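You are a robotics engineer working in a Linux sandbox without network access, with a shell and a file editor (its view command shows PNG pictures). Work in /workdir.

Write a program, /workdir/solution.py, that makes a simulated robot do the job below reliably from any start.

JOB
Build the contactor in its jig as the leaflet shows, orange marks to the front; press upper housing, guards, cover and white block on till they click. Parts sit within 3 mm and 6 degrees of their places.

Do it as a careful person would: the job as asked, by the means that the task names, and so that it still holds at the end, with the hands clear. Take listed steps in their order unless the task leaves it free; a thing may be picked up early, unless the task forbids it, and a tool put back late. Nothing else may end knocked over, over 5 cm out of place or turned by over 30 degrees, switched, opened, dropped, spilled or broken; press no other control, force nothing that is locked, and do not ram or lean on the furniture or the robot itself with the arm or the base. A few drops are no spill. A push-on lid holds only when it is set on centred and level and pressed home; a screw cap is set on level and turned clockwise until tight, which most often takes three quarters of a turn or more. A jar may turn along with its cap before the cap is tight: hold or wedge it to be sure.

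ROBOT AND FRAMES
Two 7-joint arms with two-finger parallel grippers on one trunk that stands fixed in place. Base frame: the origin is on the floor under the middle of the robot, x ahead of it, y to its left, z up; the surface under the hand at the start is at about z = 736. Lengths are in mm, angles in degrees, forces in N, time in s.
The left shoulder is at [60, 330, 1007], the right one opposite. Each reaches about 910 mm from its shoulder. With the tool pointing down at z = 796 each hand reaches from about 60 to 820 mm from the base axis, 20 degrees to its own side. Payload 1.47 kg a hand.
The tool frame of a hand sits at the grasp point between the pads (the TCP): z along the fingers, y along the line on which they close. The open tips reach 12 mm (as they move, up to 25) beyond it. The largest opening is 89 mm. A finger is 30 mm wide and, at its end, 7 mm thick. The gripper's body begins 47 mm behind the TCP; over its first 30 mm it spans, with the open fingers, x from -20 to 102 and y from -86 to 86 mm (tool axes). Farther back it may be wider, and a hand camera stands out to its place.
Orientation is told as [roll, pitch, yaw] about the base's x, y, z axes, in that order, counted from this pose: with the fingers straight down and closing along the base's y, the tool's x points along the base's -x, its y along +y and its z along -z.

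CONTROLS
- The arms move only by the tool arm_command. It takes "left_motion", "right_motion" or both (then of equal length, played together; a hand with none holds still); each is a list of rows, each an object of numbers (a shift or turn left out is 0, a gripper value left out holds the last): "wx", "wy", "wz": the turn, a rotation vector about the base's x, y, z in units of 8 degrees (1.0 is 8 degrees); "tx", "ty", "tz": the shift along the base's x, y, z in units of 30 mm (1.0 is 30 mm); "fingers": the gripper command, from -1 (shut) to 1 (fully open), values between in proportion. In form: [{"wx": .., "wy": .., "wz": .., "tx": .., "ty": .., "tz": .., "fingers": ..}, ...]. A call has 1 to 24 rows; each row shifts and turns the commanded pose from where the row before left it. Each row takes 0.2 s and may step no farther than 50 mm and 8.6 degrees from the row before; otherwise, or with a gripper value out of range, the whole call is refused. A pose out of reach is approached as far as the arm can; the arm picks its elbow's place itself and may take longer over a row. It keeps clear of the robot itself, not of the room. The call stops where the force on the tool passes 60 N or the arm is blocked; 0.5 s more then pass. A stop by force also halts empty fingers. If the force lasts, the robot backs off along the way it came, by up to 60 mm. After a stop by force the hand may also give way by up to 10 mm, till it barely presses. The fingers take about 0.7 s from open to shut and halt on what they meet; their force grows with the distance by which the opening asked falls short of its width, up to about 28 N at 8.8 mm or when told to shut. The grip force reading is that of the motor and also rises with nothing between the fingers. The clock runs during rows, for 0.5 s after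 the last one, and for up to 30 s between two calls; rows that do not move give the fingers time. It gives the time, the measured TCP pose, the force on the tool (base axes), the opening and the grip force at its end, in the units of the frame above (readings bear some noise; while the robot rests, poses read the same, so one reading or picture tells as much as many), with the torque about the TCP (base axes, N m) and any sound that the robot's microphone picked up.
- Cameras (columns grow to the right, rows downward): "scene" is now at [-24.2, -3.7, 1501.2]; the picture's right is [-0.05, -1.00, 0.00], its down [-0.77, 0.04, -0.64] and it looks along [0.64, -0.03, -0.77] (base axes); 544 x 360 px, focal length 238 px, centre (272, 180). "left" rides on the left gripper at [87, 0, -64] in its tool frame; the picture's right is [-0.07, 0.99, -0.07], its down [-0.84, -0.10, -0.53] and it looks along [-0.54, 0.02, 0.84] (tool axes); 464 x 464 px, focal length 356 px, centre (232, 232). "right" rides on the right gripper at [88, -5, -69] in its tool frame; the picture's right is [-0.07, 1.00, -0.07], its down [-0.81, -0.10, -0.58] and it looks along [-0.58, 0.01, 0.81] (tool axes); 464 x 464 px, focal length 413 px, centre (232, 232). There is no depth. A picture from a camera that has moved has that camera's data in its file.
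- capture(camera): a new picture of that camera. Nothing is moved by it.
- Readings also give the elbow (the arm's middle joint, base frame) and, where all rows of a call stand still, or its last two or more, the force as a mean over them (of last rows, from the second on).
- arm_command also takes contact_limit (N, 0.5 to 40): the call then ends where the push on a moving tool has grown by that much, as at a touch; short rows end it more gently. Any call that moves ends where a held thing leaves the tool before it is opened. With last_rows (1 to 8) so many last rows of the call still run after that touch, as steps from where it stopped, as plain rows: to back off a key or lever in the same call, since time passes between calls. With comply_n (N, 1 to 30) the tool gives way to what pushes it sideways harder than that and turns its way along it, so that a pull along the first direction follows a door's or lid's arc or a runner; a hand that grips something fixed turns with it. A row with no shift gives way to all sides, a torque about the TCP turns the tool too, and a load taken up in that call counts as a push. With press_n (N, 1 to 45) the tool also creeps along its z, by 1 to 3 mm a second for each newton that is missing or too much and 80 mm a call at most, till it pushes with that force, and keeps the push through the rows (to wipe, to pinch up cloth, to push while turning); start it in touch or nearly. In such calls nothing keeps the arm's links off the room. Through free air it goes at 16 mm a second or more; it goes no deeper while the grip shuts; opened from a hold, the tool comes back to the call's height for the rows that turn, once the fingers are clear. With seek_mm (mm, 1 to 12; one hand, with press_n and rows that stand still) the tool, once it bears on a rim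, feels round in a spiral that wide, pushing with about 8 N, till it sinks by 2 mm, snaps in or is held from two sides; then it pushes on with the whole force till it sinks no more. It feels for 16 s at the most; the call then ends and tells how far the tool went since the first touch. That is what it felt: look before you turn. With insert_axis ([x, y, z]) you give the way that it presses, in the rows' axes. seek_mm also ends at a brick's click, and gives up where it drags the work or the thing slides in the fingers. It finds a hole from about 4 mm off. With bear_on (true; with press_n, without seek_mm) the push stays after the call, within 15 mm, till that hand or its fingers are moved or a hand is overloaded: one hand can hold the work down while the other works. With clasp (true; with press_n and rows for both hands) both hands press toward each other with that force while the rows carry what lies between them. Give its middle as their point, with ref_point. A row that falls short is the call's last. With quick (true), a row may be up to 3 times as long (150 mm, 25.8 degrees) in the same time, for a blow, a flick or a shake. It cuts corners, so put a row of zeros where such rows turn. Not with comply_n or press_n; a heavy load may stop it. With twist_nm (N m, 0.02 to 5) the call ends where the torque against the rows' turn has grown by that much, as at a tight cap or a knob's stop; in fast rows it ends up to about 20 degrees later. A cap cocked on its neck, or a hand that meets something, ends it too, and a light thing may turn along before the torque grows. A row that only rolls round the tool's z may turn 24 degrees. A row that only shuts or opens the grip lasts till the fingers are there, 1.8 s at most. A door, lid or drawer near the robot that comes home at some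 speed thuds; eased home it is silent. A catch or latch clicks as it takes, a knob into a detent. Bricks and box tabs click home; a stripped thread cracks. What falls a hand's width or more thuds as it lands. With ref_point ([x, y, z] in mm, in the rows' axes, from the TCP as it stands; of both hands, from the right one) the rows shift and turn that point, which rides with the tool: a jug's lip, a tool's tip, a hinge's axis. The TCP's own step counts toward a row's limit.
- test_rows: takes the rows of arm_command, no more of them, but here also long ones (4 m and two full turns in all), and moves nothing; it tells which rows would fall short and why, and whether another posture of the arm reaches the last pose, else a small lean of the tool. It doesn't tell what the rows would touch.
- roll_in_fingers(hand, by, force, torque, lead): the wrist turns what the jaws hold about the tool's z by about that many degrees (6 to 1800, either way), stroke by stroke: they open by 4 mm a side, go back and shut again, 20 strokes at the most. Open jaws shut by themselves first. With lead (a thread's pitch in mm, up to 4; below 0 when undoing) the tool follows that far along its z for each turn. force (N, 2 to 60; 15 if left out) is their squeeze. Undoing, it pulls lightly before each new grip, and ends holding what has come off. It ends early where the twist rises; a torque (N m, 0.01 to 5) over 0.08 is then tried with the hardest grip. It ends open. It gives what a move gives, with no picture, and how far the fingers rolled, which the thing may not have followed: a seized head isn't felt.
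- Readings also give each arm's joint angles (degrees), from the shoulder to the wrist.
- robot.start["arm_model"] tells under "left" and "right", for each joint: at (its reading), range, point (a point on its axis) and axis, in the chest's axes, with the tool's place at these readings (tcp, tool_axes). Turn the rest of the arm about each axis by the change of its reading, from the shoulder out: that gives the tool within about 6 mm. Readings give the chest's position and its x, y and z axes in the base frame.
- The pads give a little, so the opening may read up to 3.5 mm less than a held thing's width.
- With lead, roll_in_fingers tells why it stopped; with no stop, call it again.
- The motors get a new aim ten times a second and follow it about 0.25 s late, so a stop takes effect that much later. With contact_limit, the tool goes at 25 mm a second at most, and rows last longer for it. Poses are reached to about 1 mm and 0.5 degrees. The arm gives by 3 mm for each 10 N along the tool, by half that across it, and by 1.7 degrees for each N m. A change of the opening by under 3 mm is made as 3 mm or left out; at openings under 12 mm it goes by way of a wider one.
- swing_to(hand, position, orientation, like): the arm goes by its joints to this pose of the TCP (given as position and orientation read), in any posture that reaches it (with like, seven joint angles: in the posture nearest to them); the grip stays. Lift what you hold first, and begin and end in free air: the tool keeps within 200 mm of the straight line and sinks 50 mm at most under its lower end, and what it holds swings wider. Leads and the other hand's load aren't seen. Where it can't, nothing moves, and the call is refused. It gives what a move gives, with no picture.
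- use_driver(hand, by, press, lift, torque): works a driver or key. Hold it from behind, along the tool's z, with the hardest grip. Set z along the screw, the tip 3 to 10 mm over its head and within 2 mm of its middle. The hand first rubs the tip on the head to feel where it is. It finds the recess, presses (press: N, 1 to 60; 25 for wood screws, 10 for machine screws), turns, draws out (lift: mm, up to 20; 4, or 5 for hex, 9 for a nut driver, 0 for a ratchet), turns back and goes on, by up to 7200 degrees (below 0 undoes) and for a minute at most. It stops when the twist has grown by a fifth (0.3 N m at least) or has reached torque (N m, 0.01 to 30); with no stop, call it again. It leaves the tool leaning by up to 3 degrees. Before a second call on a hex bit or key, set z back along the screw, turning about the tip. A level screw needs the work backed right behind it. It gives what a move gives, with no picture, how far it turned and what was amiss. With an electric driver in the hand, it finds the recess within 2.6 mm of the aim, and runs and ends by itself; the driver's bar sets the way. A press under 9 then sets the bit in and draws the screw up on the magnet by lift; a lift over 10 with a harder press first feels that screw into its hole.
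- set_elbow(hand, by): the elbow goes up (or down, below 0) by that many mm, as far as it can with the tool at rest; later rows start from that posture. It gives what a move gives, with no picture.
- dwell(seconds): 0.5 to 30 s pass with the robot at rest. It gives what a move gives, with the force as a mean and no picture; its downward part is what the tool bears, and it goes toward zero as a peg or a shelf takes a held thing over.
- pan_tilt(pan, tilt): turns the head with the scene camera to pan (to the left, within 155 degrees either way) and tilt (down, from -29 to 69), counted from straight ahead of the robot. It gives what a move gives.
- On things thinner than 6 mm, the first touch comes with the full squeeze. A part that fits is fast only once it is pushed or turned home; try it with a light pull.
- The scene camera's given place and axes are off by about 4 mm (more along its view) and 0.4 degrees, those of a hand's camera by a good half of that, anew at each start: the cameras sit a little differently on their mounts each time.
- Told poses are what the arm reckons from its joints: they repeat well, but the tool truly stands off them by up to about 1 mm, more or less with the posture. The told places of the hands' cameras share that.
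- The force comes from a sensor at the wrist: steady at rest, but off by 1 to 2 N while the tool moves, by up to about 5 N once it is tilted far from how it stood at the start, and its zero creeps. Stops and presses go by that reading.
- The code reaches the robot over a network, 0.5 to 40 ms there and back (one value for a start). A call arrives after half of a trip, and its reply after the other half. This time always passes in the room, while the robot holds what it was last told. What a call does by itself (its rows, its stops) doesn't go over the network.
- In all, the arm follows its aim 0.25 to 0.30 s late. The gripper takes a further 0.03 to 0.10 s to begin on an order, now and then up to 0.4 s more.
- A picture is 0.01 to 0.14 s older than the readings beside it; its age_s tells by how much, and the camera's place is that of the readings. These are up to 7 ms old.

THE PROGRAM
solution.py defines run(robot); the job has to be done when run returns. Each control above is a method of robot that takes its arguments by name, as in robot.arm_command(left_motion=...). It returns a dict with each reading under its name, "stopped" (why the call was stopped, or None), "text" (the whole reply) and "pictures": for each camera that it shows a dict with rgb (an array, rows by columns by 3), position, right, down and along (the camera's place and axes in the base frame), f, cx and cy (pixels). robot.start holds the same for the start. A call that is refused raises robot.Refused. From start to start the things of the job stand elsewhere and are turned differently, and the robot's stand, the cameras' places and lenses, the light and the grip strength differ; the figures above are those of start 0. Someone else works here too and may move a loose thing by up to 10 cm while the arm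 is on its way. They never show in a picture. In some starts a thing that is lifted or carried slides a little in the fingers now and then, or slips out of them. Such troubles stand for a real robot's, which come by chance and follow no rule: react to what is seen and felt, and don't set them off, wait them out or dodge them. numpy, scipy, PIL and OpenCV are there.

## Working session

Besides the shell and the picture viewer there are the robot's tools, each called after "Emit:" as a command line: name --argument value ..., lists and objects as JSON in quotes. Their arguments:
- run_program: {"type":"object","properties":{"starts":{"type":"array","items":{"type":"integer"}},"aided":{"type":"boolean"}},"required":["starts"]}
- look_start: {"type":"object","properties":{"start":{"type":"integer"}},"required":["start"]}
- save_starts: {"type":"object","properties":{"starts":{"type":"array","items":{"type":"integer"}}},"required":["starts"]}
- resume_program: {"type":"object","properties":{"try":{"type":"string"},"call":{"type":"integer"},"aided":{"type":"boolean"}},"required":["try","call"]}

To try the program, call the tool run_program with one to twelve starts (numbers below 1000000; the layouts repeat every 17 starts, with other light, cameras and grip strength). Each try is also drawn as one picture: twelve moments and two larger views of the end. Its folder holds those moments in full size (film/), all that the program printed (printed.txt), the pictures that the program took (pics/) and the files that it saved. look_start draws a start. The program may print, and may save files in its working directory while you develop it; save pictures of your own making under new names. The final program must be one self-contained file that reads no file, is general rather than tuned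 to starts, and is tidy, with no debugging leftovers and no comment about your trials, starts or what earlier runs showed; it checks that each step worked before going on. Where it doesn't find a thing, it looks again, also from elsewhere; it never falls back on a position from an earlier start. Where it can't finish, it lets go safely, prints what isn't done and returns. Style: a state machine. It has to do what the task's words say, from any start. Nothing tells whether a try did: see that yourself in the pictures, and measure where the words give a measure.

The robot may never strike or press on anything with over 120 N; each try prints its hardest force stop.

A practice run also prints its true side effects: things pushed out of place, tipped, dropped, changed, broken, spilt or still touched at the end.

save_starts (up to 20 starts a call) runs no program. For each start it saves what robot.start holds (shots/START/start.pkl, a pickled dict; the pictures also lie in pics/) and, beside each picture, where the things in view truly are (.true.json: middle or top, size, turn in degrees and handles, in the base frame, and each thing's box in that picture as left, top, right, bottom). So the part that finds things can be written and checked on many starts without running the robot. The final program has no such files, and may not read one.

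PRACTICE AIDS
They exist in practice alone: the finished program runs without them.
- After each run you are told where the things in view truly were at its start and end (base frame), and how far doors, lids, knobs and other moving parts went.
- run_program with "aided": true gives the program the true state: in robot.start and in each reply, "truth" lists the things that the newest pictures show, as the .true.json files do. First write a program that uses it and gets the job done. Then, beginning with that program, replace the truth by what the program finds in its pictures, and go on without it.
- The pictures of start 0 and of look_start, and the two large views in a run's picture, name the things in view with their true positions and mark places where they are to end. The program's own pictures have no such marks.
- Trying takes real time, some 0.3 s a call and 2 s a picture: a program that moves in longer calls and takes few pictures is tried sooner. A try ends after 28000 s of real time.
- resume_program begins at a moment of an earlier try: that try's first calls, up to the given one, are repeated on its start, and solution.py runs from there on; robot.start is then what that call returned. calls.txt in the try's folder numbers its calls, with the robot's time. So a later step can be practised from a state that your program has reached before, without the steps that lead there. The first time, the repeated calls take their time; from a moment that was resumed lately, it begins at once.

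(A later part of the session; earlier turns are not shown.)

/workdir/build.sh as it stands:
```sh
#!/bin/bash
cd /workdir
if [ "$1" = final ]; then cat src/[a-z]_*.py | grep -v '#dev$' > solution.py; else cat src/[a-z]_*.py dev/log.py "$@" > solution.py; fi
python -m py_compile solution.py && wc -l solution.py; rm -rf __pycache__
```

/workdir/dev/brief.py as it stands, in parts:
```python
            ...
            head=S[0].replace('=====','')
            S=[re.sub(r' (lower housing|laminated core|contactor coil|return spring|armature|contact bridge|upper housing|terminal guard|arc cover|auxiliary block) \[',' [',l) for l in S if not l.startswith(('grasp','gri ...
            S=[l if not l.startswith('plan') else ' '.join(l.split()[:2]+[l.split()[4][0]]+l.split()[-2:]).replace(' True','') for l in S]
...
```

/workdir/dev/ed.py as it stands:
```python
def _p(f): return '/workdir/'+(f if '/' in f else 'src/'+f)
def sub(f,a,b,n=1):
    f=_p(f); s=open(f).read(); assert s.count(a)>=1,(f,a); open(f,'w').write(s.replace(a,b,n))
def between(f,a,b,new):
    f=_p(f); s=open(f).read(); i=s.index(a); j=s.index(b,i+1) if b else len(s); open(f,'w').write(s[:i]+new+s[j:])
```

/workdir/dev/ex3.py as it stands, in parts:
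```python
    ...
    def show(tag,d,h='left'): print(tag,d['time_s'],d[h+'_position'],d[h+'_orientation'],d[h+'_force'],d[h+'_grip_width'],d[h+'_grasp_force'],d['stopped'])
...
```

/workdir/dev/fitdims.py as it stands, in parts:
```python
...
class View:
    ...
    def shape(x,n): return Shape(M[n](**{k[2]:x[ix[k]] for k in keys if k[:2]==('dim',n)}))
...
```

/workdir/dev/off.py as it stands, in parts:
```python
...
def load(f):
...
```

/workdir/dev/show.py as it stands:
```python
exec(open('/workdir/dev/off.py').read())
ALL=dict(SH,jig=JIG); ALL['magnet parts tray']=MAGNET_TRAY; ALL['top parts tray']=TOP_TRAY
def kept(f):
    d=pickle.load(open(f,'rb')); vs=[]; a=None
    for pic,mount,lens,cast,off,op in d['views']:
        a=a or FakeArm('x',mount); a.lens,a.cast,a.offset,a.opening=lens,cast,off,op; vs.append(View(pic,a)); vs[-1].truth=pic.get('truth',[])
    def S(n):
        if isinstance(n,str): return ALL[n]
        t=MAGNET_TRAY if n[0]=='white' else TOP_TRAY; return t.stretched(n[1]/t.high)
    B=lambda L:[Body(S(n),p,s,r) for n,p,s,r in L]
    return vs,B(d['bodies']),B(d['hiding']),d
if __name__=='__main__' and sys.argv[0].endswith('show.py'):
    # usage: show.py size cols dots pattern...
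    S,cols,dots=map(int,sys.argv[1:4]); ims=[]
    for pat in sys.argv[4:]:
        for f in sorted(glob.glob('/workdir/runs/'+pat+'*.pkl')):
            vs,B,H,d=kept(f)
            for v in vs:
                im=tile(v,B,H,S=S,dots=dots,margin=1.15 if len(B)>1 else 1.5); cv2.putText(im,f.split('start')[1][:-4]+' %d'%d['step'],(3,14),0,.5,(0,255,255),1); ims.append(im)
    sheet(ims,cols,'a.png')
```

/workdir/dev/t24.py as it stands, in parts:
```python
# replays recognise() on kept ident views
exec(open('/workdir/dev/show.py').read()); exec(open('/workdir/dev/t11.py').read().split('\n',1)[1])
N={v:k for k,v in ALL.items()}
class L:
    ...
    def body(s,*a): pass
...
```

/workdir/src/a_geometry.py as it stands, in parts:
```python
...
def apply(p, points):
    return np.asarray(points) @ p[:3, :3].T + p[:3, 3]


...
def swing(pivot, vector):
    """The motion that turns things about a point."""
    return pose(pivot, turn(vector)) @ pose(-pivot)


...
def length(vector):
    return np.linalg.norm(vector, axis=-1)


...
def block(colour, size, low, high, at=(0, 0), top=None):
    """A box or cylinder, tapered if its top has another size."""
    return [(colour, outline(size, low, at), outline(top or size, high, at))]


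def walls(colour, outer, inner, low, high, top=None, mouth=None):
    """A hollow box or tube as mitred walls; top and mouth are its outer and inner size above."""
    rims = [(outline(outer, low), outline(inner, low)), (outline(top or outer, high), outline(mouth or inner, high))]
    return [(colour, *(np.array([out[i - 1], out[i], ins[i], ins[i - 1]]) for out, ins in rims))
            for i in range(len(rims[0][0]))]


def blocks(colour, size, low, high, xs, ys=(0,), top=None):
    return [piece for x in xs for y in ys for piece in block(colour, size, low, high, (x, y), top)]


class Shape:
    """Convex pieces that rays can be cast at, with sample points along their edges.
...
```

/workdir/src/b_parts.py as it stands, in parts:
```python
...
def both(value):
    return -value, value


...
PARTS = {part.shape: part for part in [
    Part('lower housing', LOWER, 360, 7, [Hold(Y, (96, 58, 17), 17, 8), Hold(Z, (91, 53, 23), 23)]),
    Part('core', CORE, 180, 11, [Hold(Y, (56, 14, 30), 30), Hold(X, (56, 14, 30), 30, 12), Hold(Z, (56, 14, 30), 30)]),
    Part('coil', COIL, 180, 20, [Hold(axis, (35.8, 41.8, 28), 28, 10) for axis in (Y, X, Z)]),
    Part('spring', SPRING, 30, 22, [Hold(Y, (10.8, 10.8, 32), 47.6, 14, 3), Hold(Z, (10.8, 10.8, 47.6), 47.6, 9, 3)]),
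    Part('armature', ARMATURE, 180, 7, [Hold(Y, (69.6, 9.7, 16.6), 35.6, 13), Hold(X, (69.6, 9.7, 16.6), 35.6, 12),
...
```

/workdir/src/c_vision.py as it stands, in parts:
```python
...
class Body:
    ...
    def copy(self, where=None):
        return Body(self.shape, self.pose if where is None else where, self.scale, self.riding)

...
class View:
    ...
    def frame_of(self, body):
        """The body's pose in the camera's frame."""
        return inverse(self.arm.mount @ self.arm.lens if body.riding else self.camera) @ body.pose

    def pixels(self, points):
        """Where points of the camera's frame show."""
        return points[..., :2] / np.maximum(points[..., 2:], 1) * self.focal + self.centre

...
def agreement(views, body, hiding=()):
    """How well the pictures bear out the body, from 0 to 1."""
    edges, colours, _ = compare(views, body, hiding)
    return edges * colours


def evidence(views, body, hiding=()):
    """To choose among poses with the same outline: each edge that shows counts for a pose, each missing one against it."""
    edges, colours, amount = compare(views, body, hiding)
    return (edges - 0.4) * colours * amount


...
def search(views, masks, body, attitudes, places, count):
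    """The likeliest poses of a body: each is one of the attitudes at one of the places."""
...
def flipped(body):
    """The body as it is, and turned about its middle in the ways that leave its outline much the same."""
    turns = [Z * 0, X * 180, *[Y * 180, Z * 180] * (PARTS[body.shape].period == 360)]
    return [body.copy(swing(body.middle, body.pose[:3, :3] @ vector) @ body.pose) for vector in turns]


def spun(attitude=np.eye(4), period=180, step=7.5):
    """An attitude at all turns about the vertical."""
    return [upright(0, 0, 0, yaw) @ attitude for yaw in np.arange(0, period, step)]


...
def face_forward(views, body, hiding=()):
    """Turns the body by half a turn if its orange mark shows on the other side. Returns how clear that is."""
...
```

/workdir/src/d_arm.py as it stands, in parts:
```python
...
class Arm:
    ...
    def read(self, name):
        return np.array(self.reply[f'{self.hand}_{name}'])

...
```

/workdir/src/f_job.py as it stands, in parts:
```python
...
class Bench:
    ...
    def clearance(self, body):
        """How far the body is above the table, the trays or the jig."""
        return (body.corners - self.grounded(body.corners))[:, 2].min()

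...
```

View /workdir/view/a.png

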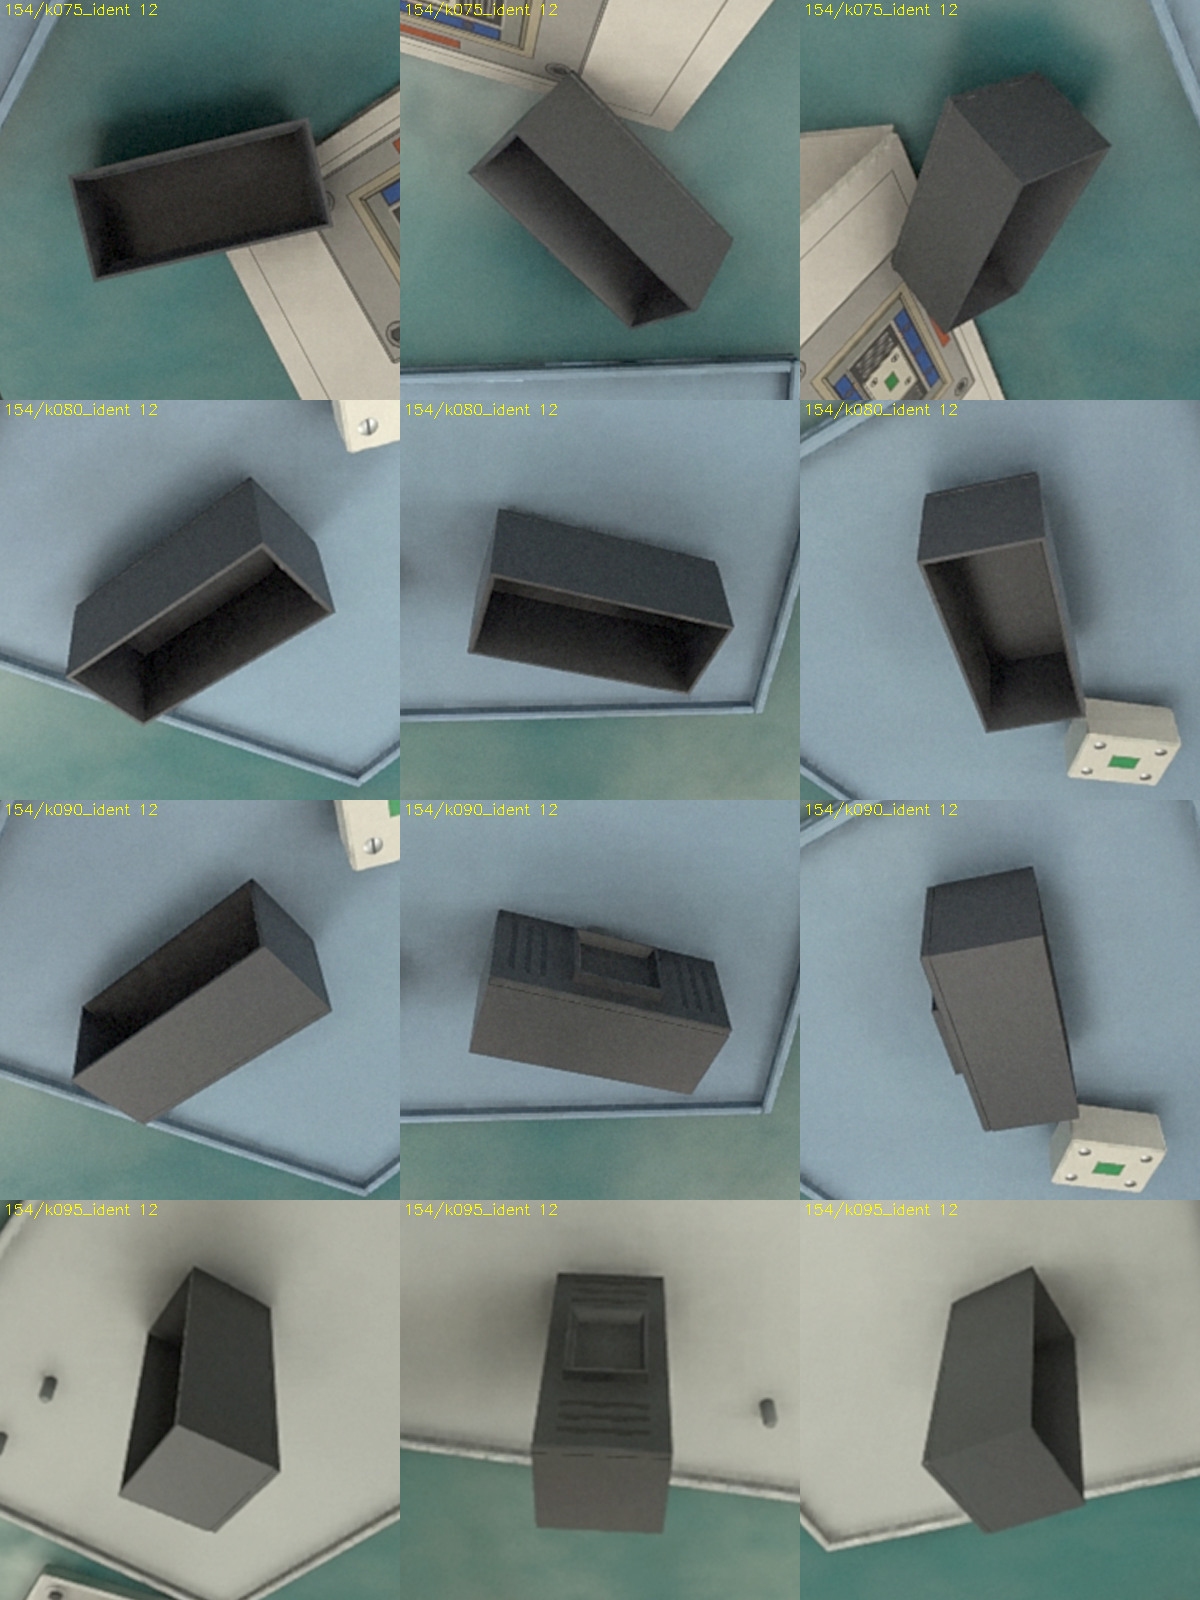

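```bash
cd /workdir && cat > dev/t30.py <<'E'
exec(open('/workdir/dev/show.py').read())
ims=[]
def rect(v,b,z):
    xs,ys=np.meshgrid(np.arange(-45,45,0.1),np.arange(-22,22,0.1))
    p=np.stack([xs,ys,np.full_like(xs,z)],-1).reshape(-1,3)
    uv=v.pixels(apply(v.frame_of(b),p*b.scale)).reshape(*xs.shape,2).astype(np.float32)
    return cv2.remap(v.raw.astype(np.float32).mean(2),uv,None,cv2.INTER_CUBIC)
acc=[]
for f in sorted(glob.glob('/workdir/runs/016_start1[45][0-35-9]/k0[5-7]*_close.pkl')):
    d=pickle.load(open(f,'rb'))
    if d['bodies'][0][0]!='arc cover': continue
    vs,B,H,d=kept(f)
    if agreement(vs,B[0],H)<.6: continue
    for v in vs:
        r=rect(v,B[0],33.7); r/=np.median(r[100:340,100:800]); acc+=[r,r[::-1,::-1]]
m=np.median(acc,0); im=np.clip((m-.6)/.7*255,0,255).astype(np.uint8); im=cv2.cvtColor(im,cv2.COLOR_GRAY2BGR)
for x in range(-40,41,5): cv2.line(im,(450+x*10,0),(450+x*10,15),(0,0,255)); cv2.putText(im,str(x),(440+x*10,28),0,.4,(0,0,255))
for y in range(-20,21,5): cv2.line(im,(0,220+y*10),(15,220+y*10),(0,0,255)); cv2.putText(im,str(y),(17,225+y*10),0,.4,(0,0,255))
cv2.imwrite('/workdir/view/a.png',im); print(len(acc)); print(np.round(m[150:290,600:860:5].mean(0),2)); print(np.round(m[290:400:5,690:790].min(1),2))
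E
python dev/t30.py; cat dev/t24.py
```

```text
44
[0.93 0.91 0.91 0.92 0.97 1.03 1.05 1.05 1.06 1.07 1.08 1.09 1.09 1.1  1.1  1.05 0.96 0.87 0.85 0.9  1.01 1.08 1.12 1.12 1.13 1.07 0.96 0.89 0.86 0.9  1.01 1.07 1.12
 1.13 1.14 1.08 0.97 0.91 0.87 0.9  1.   1.07 1.12 1.13 1.14 1.13 1.13 1.13 1.12 1.26 1.5  1.84]
[0.83 0.83 0.83 0.83 0.81 0.82 0.83 0.82 0.83 0.85 0.95 1.07 1.1  1.11 1.1  1.1  1.1  1.1  1.1  1.08 1.11 1.13]
# replays recognise() on kept ident views
exec(open('/workdir/dev/show.py').read()); exec(open('/workdir/dev/t11.py').read().split('\n',1)[1])
N={v:k for k,v in ALL.items()}
class L:
    o=[]
    def __call__(s,*a): s.o.append(' '.join(map(str,a)).strip())
    def body(s,*a): pass
LOG=L()
def bench_of(H,d):
    b=Bench(); b.jig=H[0]; b.scale=b.jig.scale; b.trays=H[1:3]; n=d['step']; b.loose=H[3:len(H)-n]; b.built=H[len(H)-n:]; return b
def err(vs,b):
    T=[x for v in vs for x in v.truth if x['name']==N[b.shape]]
    if not T: return 'no truth'
    t=min(T,key=lambda t:length(b.middle-t['centre'])); return '%s yaw %.0f tilt %.0f/%.0f'%((b.middle-t['centre']).round(1),wrap(yaw_of(b.pose)-t['yaw'],PARTS[b.shape].period),tilt_of(b.pose),t['tilt'])
def one(f):
    vs,(g,),H,d=kept(f); b=bench_of(H,d); LOG.o=[]; t0=time.time()
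    if 'guess' in d: g.pose=d['guess']
    r=b.recognise(vs,g); s=f.split('start')[1][:-10]+' '+PARTS[g.shape].name[:6]+' '+LOG.o[0][6:]+' '+(err(vs,r) if r else 'NONE '+err(vs,g))
    if r and len(sys.argv)>2:
        k=Job.__new__(Job); k.arms=[mk('left'),mk('right')]; k.bench=b; b.loose.append(r)
        try: k.make_plan([r]); s+=' '+desc(k.plan)
        except Stuck: s+=' STUCK'
    return s+' %.0fs'%(time.time()-t0)
if __name__=='__main__' and sys.argv[0].endswith('t24.py'):
    from multiprocessing import Pool
    print(*Pool(2).map(one,sorted(glob.glob('runs/'+sys.argv[1]+'/k*ident.pkl'))),sep='\n')
```

View /workdir/view/a.png

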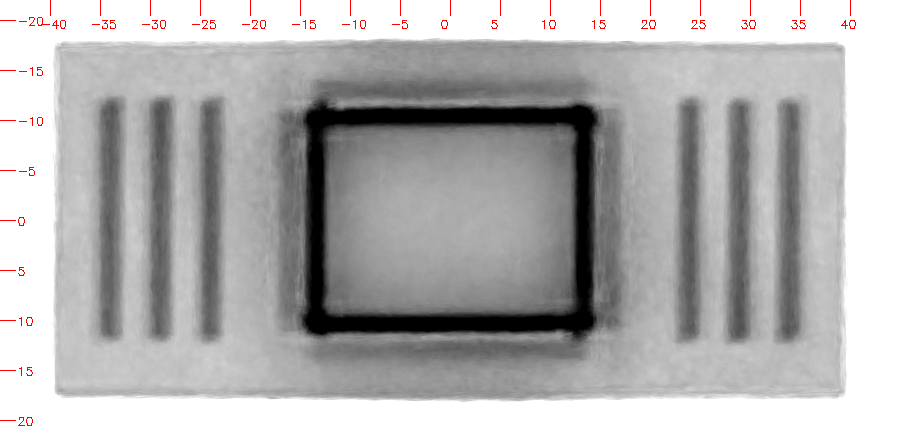

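```bash
cd /workdir && cat dev/t28.py; python dev/t28.py '016_*' close 'arc cover'; python dev/t28.py '016_*' align 'arc cover'; python - <<'E'
exec(open('/workdir/dev/ed.py').read())
between('b_parts.py', "COVER = Shape(", "AUXILIARY = Shape(", """COVER = Shape(
    walls('black', (80, 36), (77.6, 33.6), 0, 32) + block('black', (80, 36), 32, 33.7)
    + walls('black', (29.2, 23.2), (25.5, 19.5), 33.7, 37.8, mouth=(27.5, 21.6))
    + blocks('steel', (2.2, 24), 33.7, 33.75, (*both(24), *both(29), *both(34))))
""")
E
sed -n '/^COVER = /,/^class Hold/p' src/b_parts.py;  python dev/t28.py '016_*' close 'arc cover'; python dev/t28.py '016_*' align 'arc cover'
```

```text
# agreement / evidence of kept bodies, per part and tag
exec(open('/workdir/dev/show.py').read())
import collections
N={v:k for k,v in SH.items()}
def one(f):
    if 'start113' in f or 'find' in f or 'calib' in f: return []
    d=pickle.load(open(f,'rb'))
    if not any(isinstance(b[0],str) and any(w in b[0] for w in sys.argv[3:]) for b in d['bodies']): return []
    vs,B,H,d=kept(f); o=[]
    for b in B:
        if b.shape in N and any(w in N[b.shape] for w in sys.argv[3:]):
            e=min([length(b.middle-x['centre']) for v in vs for x in v.truth if x['name']==N[b.shape]],default=99)
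            o.append(((N[b.shape],d['tag'],bool(b.riding or e<5)),(agreement(vs,b,H+B),evidence(vs,b,H+B))))
    return o
from multiprocessing import Pool
R=collections.defaultdict(list)
for o in Pool(2).map(one,sorted(glob.glob('runs/%s/k*%s.pkl'%tuple(sys.argv[1:3])))):
    for k,v in o: R[k].append(v)
for k,v in sorted(R.items()): print(*k,len(v),'min %.2f/%.0f med %.2f/%.0f max %.2f/%.0f'%(*np.min(v,0),*np.median(v,0),*np.max(v,0)))
arc cover close False 2 min -0.00/-51 med 0.04/-43 max 0.08/-36
arc cover close True 26 min 0.45/50 med 0.75/202 max 0.88/303
arc cover align True 58 min 0.21/-30 med 0.43/16 max 0.83/136
COVER = Shape(
    walls('black', (80, 36), (77.6, 33.6), 0, 32) + block('black', (80, 36), 32, 33.7)
    + walls('black', (29.2, 23.2), (25.5, 19.5), 33.7, 37.8, mouth=(27.5, 21.6))
    + blocks('steel', (2.2, 24), 33.7, 33.75, (*both(24), *both(29), *both(34))))
AUXILIARY = Shape(
    block('white', (39.8, 29.8), 4.8, 23) + block('white', (39.8, 29.8), 23, 24, top=(37.8, 27.8))
    + block('black', (24, 18), 0, 4.8) + block('green', (12.1, 8.1), 24, 24.05)
    + blocks('silver', 4.9, 24, 24.05, both(13), both(9)))


class Hold(NamedTuple):
arc cover close False 2 min -0.01/-97 med 0.05/-97 max 0.10/-96
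arc cover close True 26 min 0.26/-82 med 0.65/294 max 0.87/698
arc cover align True 58 min 0.06/-204 med 0.18/-136 max 0.83/320
```

```bash
cd /workdir && python - <<'E'
exec(open('/workdir/dev/ed.py').read())
between('c_vision.py', "def flipped(body):", "def spun(", '''def flipped(body):
    """The body as it is, and turned about its middle in the ways that leave its outline much the same."""
    _, depth, height = body.shape.high - body.shape.low
    rolls, middle = range(0, 360, 90 if 0.75 < height / depth < 1.3 else 180), body.shape.middle * body.scale
    return [body.copy(body.pose @ swing(middle, X * roll) @ swing(middle, Z * yaw))
            for roll in rolls for yaw in range(0, PARTS[body.shape].period, 180)]


''')
E
time python dev/t24.py '016_start154' | cut -c1-170
```

```text
154/k008 lower  0.64/161/-2 0.63/157/-2 0.66/360/0 0.72/403/-0 [-0.6 -0.4  1.1] yaw 0 tilt 0/0 8s
154/k063 cover 0.22/2/-38 0.18/3/-34 0.18/1/-38 0.20/-8/-29 NONE [-218.9  274.4   -3.3] yaw -49 tilt 97/134 7s
154/k067 cover 0.07/-13/-18 0.08/-10/-13 0.06/-5/-14 0.08/-19/-12 NONE [-193.2  199.8   -0.6] yaw 26 tilt 11/134 7s
154/k069 cover 0.08/-17/-13 0.07/-9/-18 0.10/4/-13 0.07/-13/-13 NONE [-188.5  199.3    0.6] yaw 34 tilt 1/134 7s
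154/k073 cover 0.31/-32/-1 0.15/-243/-7 0.09/-519/-3 0.23/-78/-4 NONE [-7.2  3.1 -5. ] yaw -0 tilt 180/134 8s
154/k074 cover 0.14/-252/-6 0.30/-40/-2 0.23/-75/-4 0.09/-522/-4 NONE [-6.9  3.5 -5.5] yaw -2 tilt 90/134 8s
154/k075 cover 0.63/215/-1 0.79/376/0 0.27/-175/-3 0.25/-258/1 [-0.4 -0.2  1.3] yaw 0 tilt 133/134 7s
154/k080 cover 0.40/91/0 0.77/401/-0 0.42/103/2 0.24/-240/4 [0.2 0.4 0.5] yaw -0 tilt 180/180 7s
154/k090 cover 0.20/-341/1 0.71/461/-0 0.62/242/-3 0.47/149/-0 [ 0.1 -0.1  0.6] yaw -0 tilt 90/90 7s
154/k095 cover 0.43/67/-1 0.56/295/-1 0.44/71/-1 0.78/536/-1 [-0.7  0.4  0.6] yaw 28 tilt 90/90 7s
154/k105 cover 0.25/-311/0 0.46/90/-1 0.70/314/-3 0.72/432/-0 [-0.4 -0.4  0.6] yaw -0 tilt 90/90 6s
154/k110 cover 0.36/47/-0 0.66/465/-0 0.33/9/-0 0.47/183/-1 [ 0.7 -0.   0.6] yaw -7 tilt 90/90 8s
154/k120 cover 0.21/-362/1 0.49/148/-1 0.67/285/-3 0.84/595/-0 [0.  0.2 0.6] yaw -0 tilt 90/90 7s
154/k125 cover 0.39/19/-1 0.52/178/-1 0.44/79/0 0.81/558/-0 [-0.6  0.4  0.6] yaw 30 tilt 90/90 7s
154/k135 cover 0.26/-294/2 0.59/345/-1 0.73/364/-3 0.84/634/-0 [-1.2 -0.2  0.6] yaw 1 tilt 90/90 6s
154/k140 cover 0.38/55/-1 0.47/178/-1 0.35/27/-0 0.69/479/-1 [ 0.  -0.1  0.6] yaw 35 tilt 90/90 9s
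154/k150 cover 0.22/-325/-0 0.73/483/-0 0.64/253/-3 0.45/96/-1 [0.2 0.4 0.6] yaw 0 tilt 90/90 7s
154/k155 cover 0.44/99/-1 0.70/418/-0 0.49/135/-1 0.57/240/-0 [-0.9  0.4  0.6] yaw 15 tilt 90/90 7s
154/k160 cover 0.27/-284/0 0.57/311/-0 0.72/342/-3 0.51/164/-1 [-2.1 -2.4 -1.3] yaw -0 tilt 180/90 8s
154/k165 cover 0.37/52/-1 0.68/487/-1 0.32/-11/-0 0.49/210/-1 [ 0.5 -0.4  0.6] yaw -1 tilt 90/90 9s
real	1m20.669s
user	2m27.132s
sys	0m0.317s
```

```bash
cd /workdir && python - <<'E'
exec(open('/workdir/dev/ed.py').read())
between('f_job.py', "        bodies = [body for score, body in fits if score > 0.4", "        if PARTS[body.shape].period == 360:\n            face_forward(views, body, self.things)", '''        twins = [thing for thing in self.things if thing.shape is guess.shape]
        weighed = [(evidence(views, body, self.things) * np.interp(self.clearance(body), (-6, -1), (0, 1)), body)
                   for score, body in fits if score > 0.4 and all(length(twin.middle - body.middle) > 6 for twin in twins)]
        weight, body = max(weighed, key=first, default=(0, None))
        if weight < 35:
            return None
''')
E
sed -n '/def recognise/,/def guesses/p' src/f_job.py; python dev/t24.py '016_start154' | tail -2 | cut -c1-170; python dev/t24.py '015_*' > /tmp/o.txt; wc -l /tmp/o.txt; python - <<'E'
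import re
for l in open('/tmp/o.txt'):
    m=re.search(r'(NONE )?\[(.*?)\] yaw (\S+) tilt (\d+)/(\d+)',l)
    if not m: print(l.strip()[:150]); continue
    e=max(abs(float(x)) for x in m[2].split()); a,b=int(m[4]),int(m[5])
    ok=e<2.5 and (abs(a-b)<6 or 'spring' in l and abs(180-a-b)<6)
    if bool(m[1])==(e<8) and (m[1] or not ok) or not m[1] and not ok: print(l.strip()[:170])
E
```

```text
    def recognise(self, views, guess):
        """Tells which way up and round a guessed part lies. Returns it, or None if it is not there."""
        fits = [best_fit(views, jostled(flip), (3, 3, 3, 8, 8, 8), self.things, enough=0.7) for flip in flipped(guess)]
        LOG('  flips', *('%.2f/%.0f/%.0f' % (s, evidence(views, b, self.things), self.clearance(b)) for s, b in fits))  #dev
        twins = [thing for thing in self.things if thing.shape is guess.shape]
        weighed = [(evidence(views, body, self.things) * np.interp(self.clearance(body), (-6, -1), (0, 1)), body)
                   for score, body in fits if score > 0.4 and all(length(twin.middle - body.middle) > 6 for twin in twins)]
        weight, body = max(weighed, key=first, default=(0, None))
        if weight < 35:
            return None
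        if PARTS[body.shape].period == 360:
            face_forward(views, body, self.things)
        LOG.body('IDENT', body)  #dev
        return self.settled(body)

    def guesses(self, views, body, centre):
154/k160 cover 0.27/-284/0 0.57/311/-0 0.72/342/-3 0.51/164/-1 [-1.1 -0.7  0.6] yaw -1 tilt 90/90 7s
154/k165 cover 0.37/52/-1 0.68/487/-1 0.32/-11/-0 0.49/210/-1 [ 0.5 -0.4  0.6] yaw -1 tilt 90/90 8s
54 /tmp/o.txt
141/k021 spring 0.79/131/-1 0.77/120/-3 [0.7 0.5 2.6] yaw -0 tilt 90/90 1s
141/k038 upper  0.69/429/0 0.58/295/0 0.22/-90/-0 0.27/-37/-0 0.32/11/-1 0.38/83/-0 0.24/-72/-1 0.22/-99/-4 [-0.7 -0.3  2.5] yaw 67 tilt 90/90 20s
```

```bash
cd /workdir && sed -i 's/^SAB_STEPS.*/SAB_STEPS, SAB_N, SAB_SHARE, SAB_TILT = list(range(14)), 5, (0, 0.8), 0.5/' dev/sab.py && ./build.sh dev/sab.py && cp -r src dev/src_017 && grep -h -B3 '^DROPPED' runs/01[36]_*/log.txt | grep 'left the tool\|DROPPED' | cut -c1-150
```

```text
1842 solution.py
    #51 t129 l 4 [633.4 378.2 805.5] F [-0.1  0.2 -0.1] w 46.00 j [-13  32   9 102  -6  47 -85] stopped in row 4 (left hand): the held thing left the 
DROPPED [633.9 379.2 775.2] 46.00
    #119 t249 l 18 [533.8 381.9 820.8] F [-0.4 -0.2  0.1] w 30.00 j [  1  14  -7 126   2  40 -13] stopped in row 1 (left hand): the held thing left th
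DROPPED [534.2 383.1 779. ] 30.00
    #356 t660 l 18 [648.2 159.7 873.8] F [-0.6  0.1  0.4] w 63.70 j [ 5 34 15 87 -9 61 88] stopped in row 7 (left hand): the held thing left the tool;
DROPPED [648.2 160.1 847. ] 63.70
    #111 t236 r 16 [ 493.7 -147.1  868.6] F [ 0.2  0.4 -0.1] w 0.00 j [ 142  -17 -116  124  -20   50  -24] stopped in row 9 (right hand): the held thi
DROPPED [ 494.  -147.2  808.7] 0.00
    #262 t510 l 20 [592.2 -46.6 866.2] F [-1.  -0.5  0.9] w 14.00 j [ 31  42   6  74  -4  65 -48] stopped in row 18 (left hand): the held thing left t
DROPPED [592.2 -47.  833.5] 14.00
    #113 t244 r 13 [721.3 -86.  867.4] F [-0.5  0.3  0.3] w 0.00 j [18 50  4 60 -3 64 -1] stopped in row 5 (right hand): the held thing left the tool;
DROPPED [723.8 -86.1 810.6] 0.00
    #349 t622 l 4 [636.6  12.1 811.9] F [ 0.1 -0.4 -0.4] w 44.80 j [ 21  47  12  75 -10  59 -47] stopped in row 4 (left hand): the held thing left the
DROPPED [636.8  12.2 781.3] 44.80
    #51 t137 l 24 [628.  192.6 836.8] F [ 0.   0.3 -0.3] w 46.10 j [ 43  35 -35  98  24  55  42] stopped in row 18 (left hand): the held thing left th
DROPPED [627.7 191.8 806.3] 46.10
    #376 t734 r 15 [635.4  74.2 880.3] F [ 0.2  0.  -0.1] w 68.00 j [ 44  51 -15  57  10  68  25] stopped in row 12 (right hand): the held thing left 
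DROPPED [636.4  74.2 848.6] 68.00
```

Emit:
run_program --starts '[153,154,156,157,158,159,160,161]' --aided true

```text
start 153: the program ran to its end; ended at 528 s after 231 calls; force stops 0; side effects: none; picture: runs/017_start153/film.png
truly, at the start (base frame, mm): lower housing middle [660.0, 318.0, 752.0], turned 77.0 degrees; laminated core middle [559.0, 378.0, 754.0], turned 132.0 degrees; contactor coil middle [574.0, 312.0, 753.0], turned -26.0 degrees; return spring middle [531.0, 275.0, 763.0], turned -123.0 degrees; return spring middle [545.0, 233.0, 763.0], turned -85.0 degrees; armature middle [675.0, 203.0, 758.0], turned -68.0 degrees; contact bridge middle [523.0, -205.0, 746.0], turned 86.0 degrees; contact bridge middle [541.0, -247.0, 746.0], turned 39.0 degrees; contact bridge middle [559.0, -300.0, 746.0], turned -117.0 degrees; upper housing middle [667.0, -189.0, 766.0], turned 109.0 degrees; terminal guard middle [604.0, -370.0, 750.0], turned 153.0 degrees; terminal guard middle [644.0, -321.0, 750.0], turned -2.0 degrees; arc cover middle [700.0, -285.0, 758.0], turned 161.0 degrees; auxiliary block middle [572.0, -223.0, 751.0], turned 123.0 degrees; top parts tray middle [631.0, -259.0, 740.0], turned -63.0 degrees; magnet parts tray middle [615.0, 286.0, 743.0], turned -101.0 degrees
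truly, at the end (base frame, mm): lower housing middle [638.0, 12.0, 757.0], turned -81.0 degrees; laminated core middle [639.0, 12.0, 764.0], turned 99.0 degrees; contactor coil middle [639.0, 11.0, 773.0], turned -81.0 degrees; return spring middle [633.0, 48.0, 773.0], turned -93.0 degrees; return spring middle [558.0, 48.0, 740.0], turned -6.0 degrees; armature middle [675.0, 203.0, 758.0], turned -68.0 degrees; upper housing middle [667.0, -189.0, 766.0], turned 109.0 degrees; terminal guard middle [604.0, -370.0, 750.0], turned 153.0 degrees; terminal guard middle [644.0, -321.0, 750.0], turned -2.0 degrees; arc cover middle [700.0, -285.0, 758.0], turned 161.0 degrees; auxiliary block middle [572.0, -223.0, 751.0], turned 123.0 degrees
The job cannot go on: the spring is nowhere to be seen
Not built in: spring, armature, upper housing, contact bridge, contact bridge, contact bridge, guard, guard, cover, white block

start 154: the program ran to its end; ended at 1730 s after 781 calls; force stops 0; side effects: none; picture: runs/017_start154/film.png
truly, at the start (base frame, mm): lower housing middle [635.0, 379.0, 752.0], turned 96.0 degrees; laminated core middle [523.0, 442.0, 755.0], turned 0.0 degrees; contactor coil middle [534.0, 383.0, 754.0], turned 175.0 degrees; return spring middle [502.0, 318.0, 764.0], turned -106.0 degrees; return spring middle [518.0, 262.0, 764.0], turned 46.0 degrees; armature middle [630.0, 296.0, 759.0], turned 21.0 degrees; contact bridge middle [526.0, -61.0, 746.0], turned 156.0 degrees; contact bridge middle [555.0, -81.0, 746.0], turned -60.0 degrees; contact bridge middle [555.0, -122.0, 746.0], turned 23.0 degrees; upper housing middle [686.0, -38.0, 767.0], turned 111.0 degrees; terminal guard middle [607.0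, -214.0, 751.0], turned 53.0 degrees; terminal guard middle [655.0, -183.0, 751.0], turned -112.0 degrees; arc cover middle [715.0, -155.0, 759.0], turned 101.0 degrees; auxiliary block middle [604.0, -99.0, 752.0], turned -25.0 degrees; top parts tray middle [639.0, -124.0, 741.0], turned -72.0 degrees; magnet parts tray middle [579.0, 350.0, 744.0], turned -97.0 degrees
truly, at the end (base frame, mm): lower housing middle [624.0, 113.0, 758.0], turned -85.0 degrees; upper housing middle [624.0, 113.0, 790.0], turned -85.0 degrees; terminal guard middle [600.0, 111.0, 822.0], turned 95.0 degrees; terminal guard middle [648.0, 115.0, 822.0], turned -85.0 degrees; arc cover middle [624.0, 113.0, 830.0], turned 95.0 degrees; auxiliary block middle [624.0, 113.0, 857.0], turned -84.0 degrees; magnet parts tray middle [578.0, 350.0, 744.0], turned -97.0 degrees

start 156: the program ran to its end; ended at 1137 s after 585 calls; force stops 0; side effects: none; picture: runs/017_start156/film.png
truly, at the start (base frame, mm): lower housing middle [599.0, -321.0, 757.0], turned -65.0 degrees; laminated core middle [698.0, -345.0, 759.0], turned 168.0 degrees; contactor coil middle [695.0, -270.0, 758.0], turned -19.0 degrees; return spring middle [715.0, -238.0, 768.0], turned 93.0 degrees; return spring middle [716.0, -171.0, 768.0], turned -143.0 degrees; armature middle [571.0, -227.0, 764.0], turned -159.0 degrees; contact bridge middle [750.0, 129.0, 752.0], turned 55.0 degrees; contact bridge middle [746.0, 188.0, 752.0], turned -98.0 degrees; contact bridge middle [704.0, 212.0, 752.0], turned 24.0 degrees; upper housing middle [629.0, 128.0, 771.0], turned -79.0 degrees; terminal guard middle [682.0, 308.0, 756.0], turned 56.0 degrees; terminal guard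 middle [641.0, 260.0, 756.0], turned -66.0 degrees; arc cover middle [575.0, 234.0, 763.0], turned -57.0 degrees; auxiliary block middle [693.0, 152.0, 757.0], turned -108.0 degrees; top parts tray middle [659.0, 206.0, 746.0], turned 110.0 degrees; magnet parts tray middle [650.0, -274.0, 749.0], turned 96.0 degrees
truly, at the end (base frame, mm): lower housing middle [639.0, -37.0, 763.0], turned -98.0 degrees; upper housing middle [639.0, -37.0, 793.0], turned -98.0 degrees; terminal guard middle [662.0, -41.0, 825.0], turned 82.0 degrees; terminal guard middle [616.0, -34.0, 825.0], turned -98.0 degrees; arc cover middle [639.0, -37.0, 832.0], turned 82.0 degrees; auxiliary block middle [639.0, -37.0, 859.0], turned 83.0 degrees

start 157: the program ran to its end; ended at 1527 s after 739 calls; force stops 0; side effects: none; picture: runs/017_start157/film.png
truly, at the start (base frame, mm): lower housing middle [663.0, 313.0, 750.0], turned -100.0 degrees; laminated core middle [553.0, 334.0, 753.0], turned 115.0 degrees; contactor coil middle [576.0, 252.0, 752.0], turned 56.0 degrees; return spring middle [576.0, 205.0, 762.0], turned -69.0 degrees; return spring middle [586.0, 181.0, 762.0], turned 159.0 degrees; armature middle [698.0, 192.0, 757.0], turned -88.0 degrees; contact bridge middle [548.0, -139.0, 745.0], turned 175.0 degrees; contact bridge middle [548.0, -200.0, 745.0], turned 135.0 degrees; contact bridge middle [584.0, -251.0, 745.0], turned 77.0 degrees; upper housing middle [681.0, -143.0, 765.0], turned 111.0 degrees; terminal guard middle [619.0, -316.0, 749.0], turned -10.0 degrees; terminal guard middle [638.0, -289.0, 749.0], turned -10.0 degrees; arc cover middle [732.0, -258.0, 757.0], turned -48.0 degrees; auxiliary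 block middle [614.0, -155.0, 750.0], turned -79.0 degrees; top parts tray middle [646.0, -224.0, 739.0], turned -71.0 degrees; magnet parts tray middle [630.0, 261.0, 742.0], turned -85.0 degrees
truly, at the end (base frame, mm): lower housing middle [643.0, 12.0, 756.0], turned -81.0 degrees; contactor coil middle [644.0, 12.0, 772.0], turned 99.0 degrees; return spring middle [649.0, -25.0, 772.0], turned 84.0 degrees; armature middle [644.0, 11.0, 800.0], turned -82.0 degrees; upper housing middle [643.0, 12.0, 787.0], turned -81.0 degrees; terminal guard middle [620.0, 8.0, 819.0], turned 99.0 degrees; arc cover middle [643.0, 12.0, 827.0], turned -81.0 degrees; auxiliary block middle [643.0, 12.0, 853.0], turned 99.0 degrees

start 158: the program ran to its end; ended at 1391 s after 496 calls; force stops 0; side effects: ct bridge2 was dropped, not set down; picture: runs/017_start158/film.png
truly, at the start (base frame, mm): lower housing middle [540.0, -313.0, 759.0], turned 95.0 degrees; laminated core middle [632.0, -367.0, 761.0], turned 101.0 degrees; contactor coil middle [616.0, -290.0, 760.0], turned -151.0 degrees; return spring middle [656.0, -253.0, 769.0], turned 110.0 degrees; return spring middle [632.0, -187.0, 769.0], turned -62.0 degrees; armature middle [540.0, -212.0, 765.0], turned 143.0 degrees; contact bridge middle [538.0, 356.0, 754.0], turned -94.0 degrees; contact bridge middle [560.0, 303.0, 754.0], turned 49.0 degrees; contact bridge middle [552.0, 256.0, 754.0], turned 133.0 degrees; upper housing middle [689.0, 278.0, 773.0], turned 80.0 degrees; terminal guard middle [530.0, 185.0, 758.0], turned -44.0 degrees; terminal guard middle [599.0, 181.0, 758.0], turned 107.0 degrees; arc cover middle [671.0, 168.0, 765.0], turned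 160.0 degrees; auxiliary block middle [619.0, 318.0, 759.0], turned 54.0 degrees; magnet parts tray middle [586.0, -282.0, 751.0], turned 88.0 degrees; top parts tray middle [612.0, 256.0, 748.0], turned -100.0 degrees
truly, at the end (base frame, mm): lower housing middle [624.0, -45.0, 764.0], turned -95.0 degrees; armature middle [624.0, -45.0, 806.0], turned -95.0 degrees; contact bridge middle [574.0, 231.0, 754.0], turned 54.0 degrees; upper housing middle [624.0, -45.0, 794.0], turned -95.0 degrees; terminal guard middle [530.0, 185.0, 758.0], turned -44.0 degrees; terminal guard middle [599.0, 181.0, 758.0], turned 107.0 degrees; arc cover middle [671.0, 168.0, 765.0], turned 160.0 degrees; auxiliary block middle [619.0, 318.0, 759.0], turned 54.0 degrees
The job cannot go on: the contact bridge does not go in
Not built in: contact bridge, guard, guard, cover, white block

start 159: the program ran to its end; ended at 1223 s after 603 calls; force stops 0; side effects: none; picture: runs/017_start159/film.png
truly, at the start (base frame, mm): lower housing middle [401.0, -280.0, 763.0], turned 70.0 degrees; laminated core middle [520.0, -345.0, 765.0], turned -90.0 degrees; contactor coil middle [529.0, -281.0, 764.0], turned 102.0 degrees; return spring middle [562.0, -248.0, 774.0], turned -51.0 degrees; return spring middle [565.0, -217.0, 774.0], turned 74.0 degrees; armature middle [471.0, -171.0, 770.0], turned 19.0 degrees; contact bridge middle [566.0, 96.0, 757.0], turned 140.0 degrees; contact bridge middle [597.0, 115.0, 757.0], turned -150.0 degrees; contact bridge middle [587.0, 182.0, 757.0], turned -138.0 degrees; upper housing middle [483.0, 194.0, 777.0], turned -123.0 degrees; terminal guard middle [641.0, 243.0, 762.0], turned 18.0 degrees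; terminal guard middle [606.0, 256.0, 762.0], turned 24.0 degrees; arc cover middle [520.0, 295.0, 769.0], turned -127.0 degrees; auxiliary block middle [554.0, 148.0, 762.0], turned 83.0 degrees; magnet parts tray middle [495.0, -259.0, 754.0], turned 55.0 degrees; top parts tray middle [552.0, 204.0, 752.0], turned 63.0 degrees
truly, at the end (base frame, mm): lower housing middle [585.0, -44.0, 769.0], turned -97.0 degrees; upper housing middle [585.0, -44.0, 800.0], turned -97.0 degrees; terminal guard middle [561.0, -41.0, 832.0], turned 83.0 degrees; terminal guard middle [608.0, -47.0, 832.0], turned -97.0 degrees; arc cover middle [585.0, -44.0, 840.0], turned 83.0 degrees; auxiliary block middle [585.0, -44.0, 866.0], turned 82.0 degrees

start 160: the program ran to its end; ended at 1326 s after 649 calls; force stops 0; side effects: none; picture: runs/017_start160/film.png
truly, at the start (base frame, mm): lower housing middle [728.0, -138.0, 756.0], turned 110.0 degrees; laminated core middle [619.0, -193.0, 758.0], turned 159.0 degrees; contactor coil middle [666.0, -224.0, 757.0], turned -36.0 degrees; armature middle [769.0, -228.0, 762.0], turned 136.0 degrees; contact bridge middle [444.0, 298.0, 751.0], turned 68.0 degrees; contact bridge middle [474.0, 231.0, 751.0], turned 17.0 degrees; contact bridge middle [498.0, 190.0, 751.0], turned -35.0 degrees; upper housing middle [587.0, 299.0, 770.0], turned -69.0 degrees; terminal guard middle [537.0, 156.0, 755.0], turned 92.0 degrees; terminal guard middle [564.0, 162.0, 755.0], turned -90.0 degrees; arc cover middle [652.0, 187.0, 762.0], turned -13.0 degrees; auxiliary block middle [521.0, 272.0, 756.0], turned 131.0 degrees; top parts tray middle [562.0, 235.0, 745.0], turned -64.0 degrees
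truly, at the end (base frame, mm): lower housing middle [682.0, 46.0, 762.0], turned -76.0 degrees; upper housing middle [682.0, 46.0, 792.0], turned -76.0 degrees; terminal guard middle [660.0, 40.0, 823.0], turned 104.0 degrees; terminal guard middle [705.0, 51.0, 823.0], turned -76.0 degrees; arc cover middle [682.0, 46.0, 830.0], turned 104.0 degrees; auxiliary block middle [682.0, 46.0, 856.0], turned 104.0 degrees

start 161: the program ran to its end; ended at 780 s after 324 calls; force stops 0; side effects: none; picture: runs/017_start161/film.png
truly, at the start (base frame, mm): lower housing middle [496.0, -374.0, 755.0], turned -82.0 degrees; laminated core middle [604.0, -347.0, 757.0], turned 41.0 degrees; contactor coil middle [575.0, -307.0, 756.0], turned -10.0 degrees; return spring middle [557.0, -262.0, 766.0], turned -63.0 degrees; return spring middle [546.0, -206.0, 766.0], turned 27.0 degrees; armature middle [458.0, -295.0, 761.0], turned -147.0 degrees; contact bridge middle [631.0, 83.0, 750.0], turned -43.0 degrees; contact bridge middle [648.0, 127.0, 750.0], turned -4.0 degrees; contact bridge middle [652.0, 206.0, 750.0], turned -86.0 degrees; upper housing middle [497.0, 170.0, 769.0], turned -107.0 degrees; terminal guard middle [652.0, 245.0, 754.0], turned -176.0 degrees; terminal guard middle [584.0, 268.0, 754.0], turned -155.0 degrees; arc cover middle [503.0, 283.0, 762.0], turned -124.0 degrees; auxiliary block middle [558.0, 155.0, 755.0], turned -1.0 degrees; magnet parts tray middle [528.0, -321.0, 747.0], turned 107.0 degrees; top parts tray middle [571.0, 205.0, 744.0], turned 80.0 degrees
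truly, at the end (base frame, mm): lower housing middle [615.0, -63.0, 761.0], turned -97.0 degrees; contactor coil middle [615.0, -62.0, 776.0], turned 83.0 degrees; return spring middle [503.0, -240.0, 748.0], turned -29.0 degrees; return spring middle [477.0, -241.0, 748.0], turned -17.0 degrees; armature middle [458.0, -295.0, 761.0], turned -147.0 degrees; upper housing middle [497.0, 170.0, 769.0], turned -107.0 degrees; terminal guard middle [652.0, 245.0, 754.0], turned -176.0 degrees; terminal guard middle [584.0, 268.0, 754.0], turned -155.0 degrees; arc cover middle [503.0, 283.0, 762.0], turned -124.0 degrees; auxiliary block middle [558.0, 155.0, 755.0], turned -1.0 degrees; magnet parts tray middle [529.0, -321.0, 747.0], turned 107.0 degrees
The job cannot go on: the spring cannot be gripped where it lies
Not built in: spring, spring, armature, upper housing, contact bridge, contact bridge, contact bridge, guard, guard, cover, white block
```

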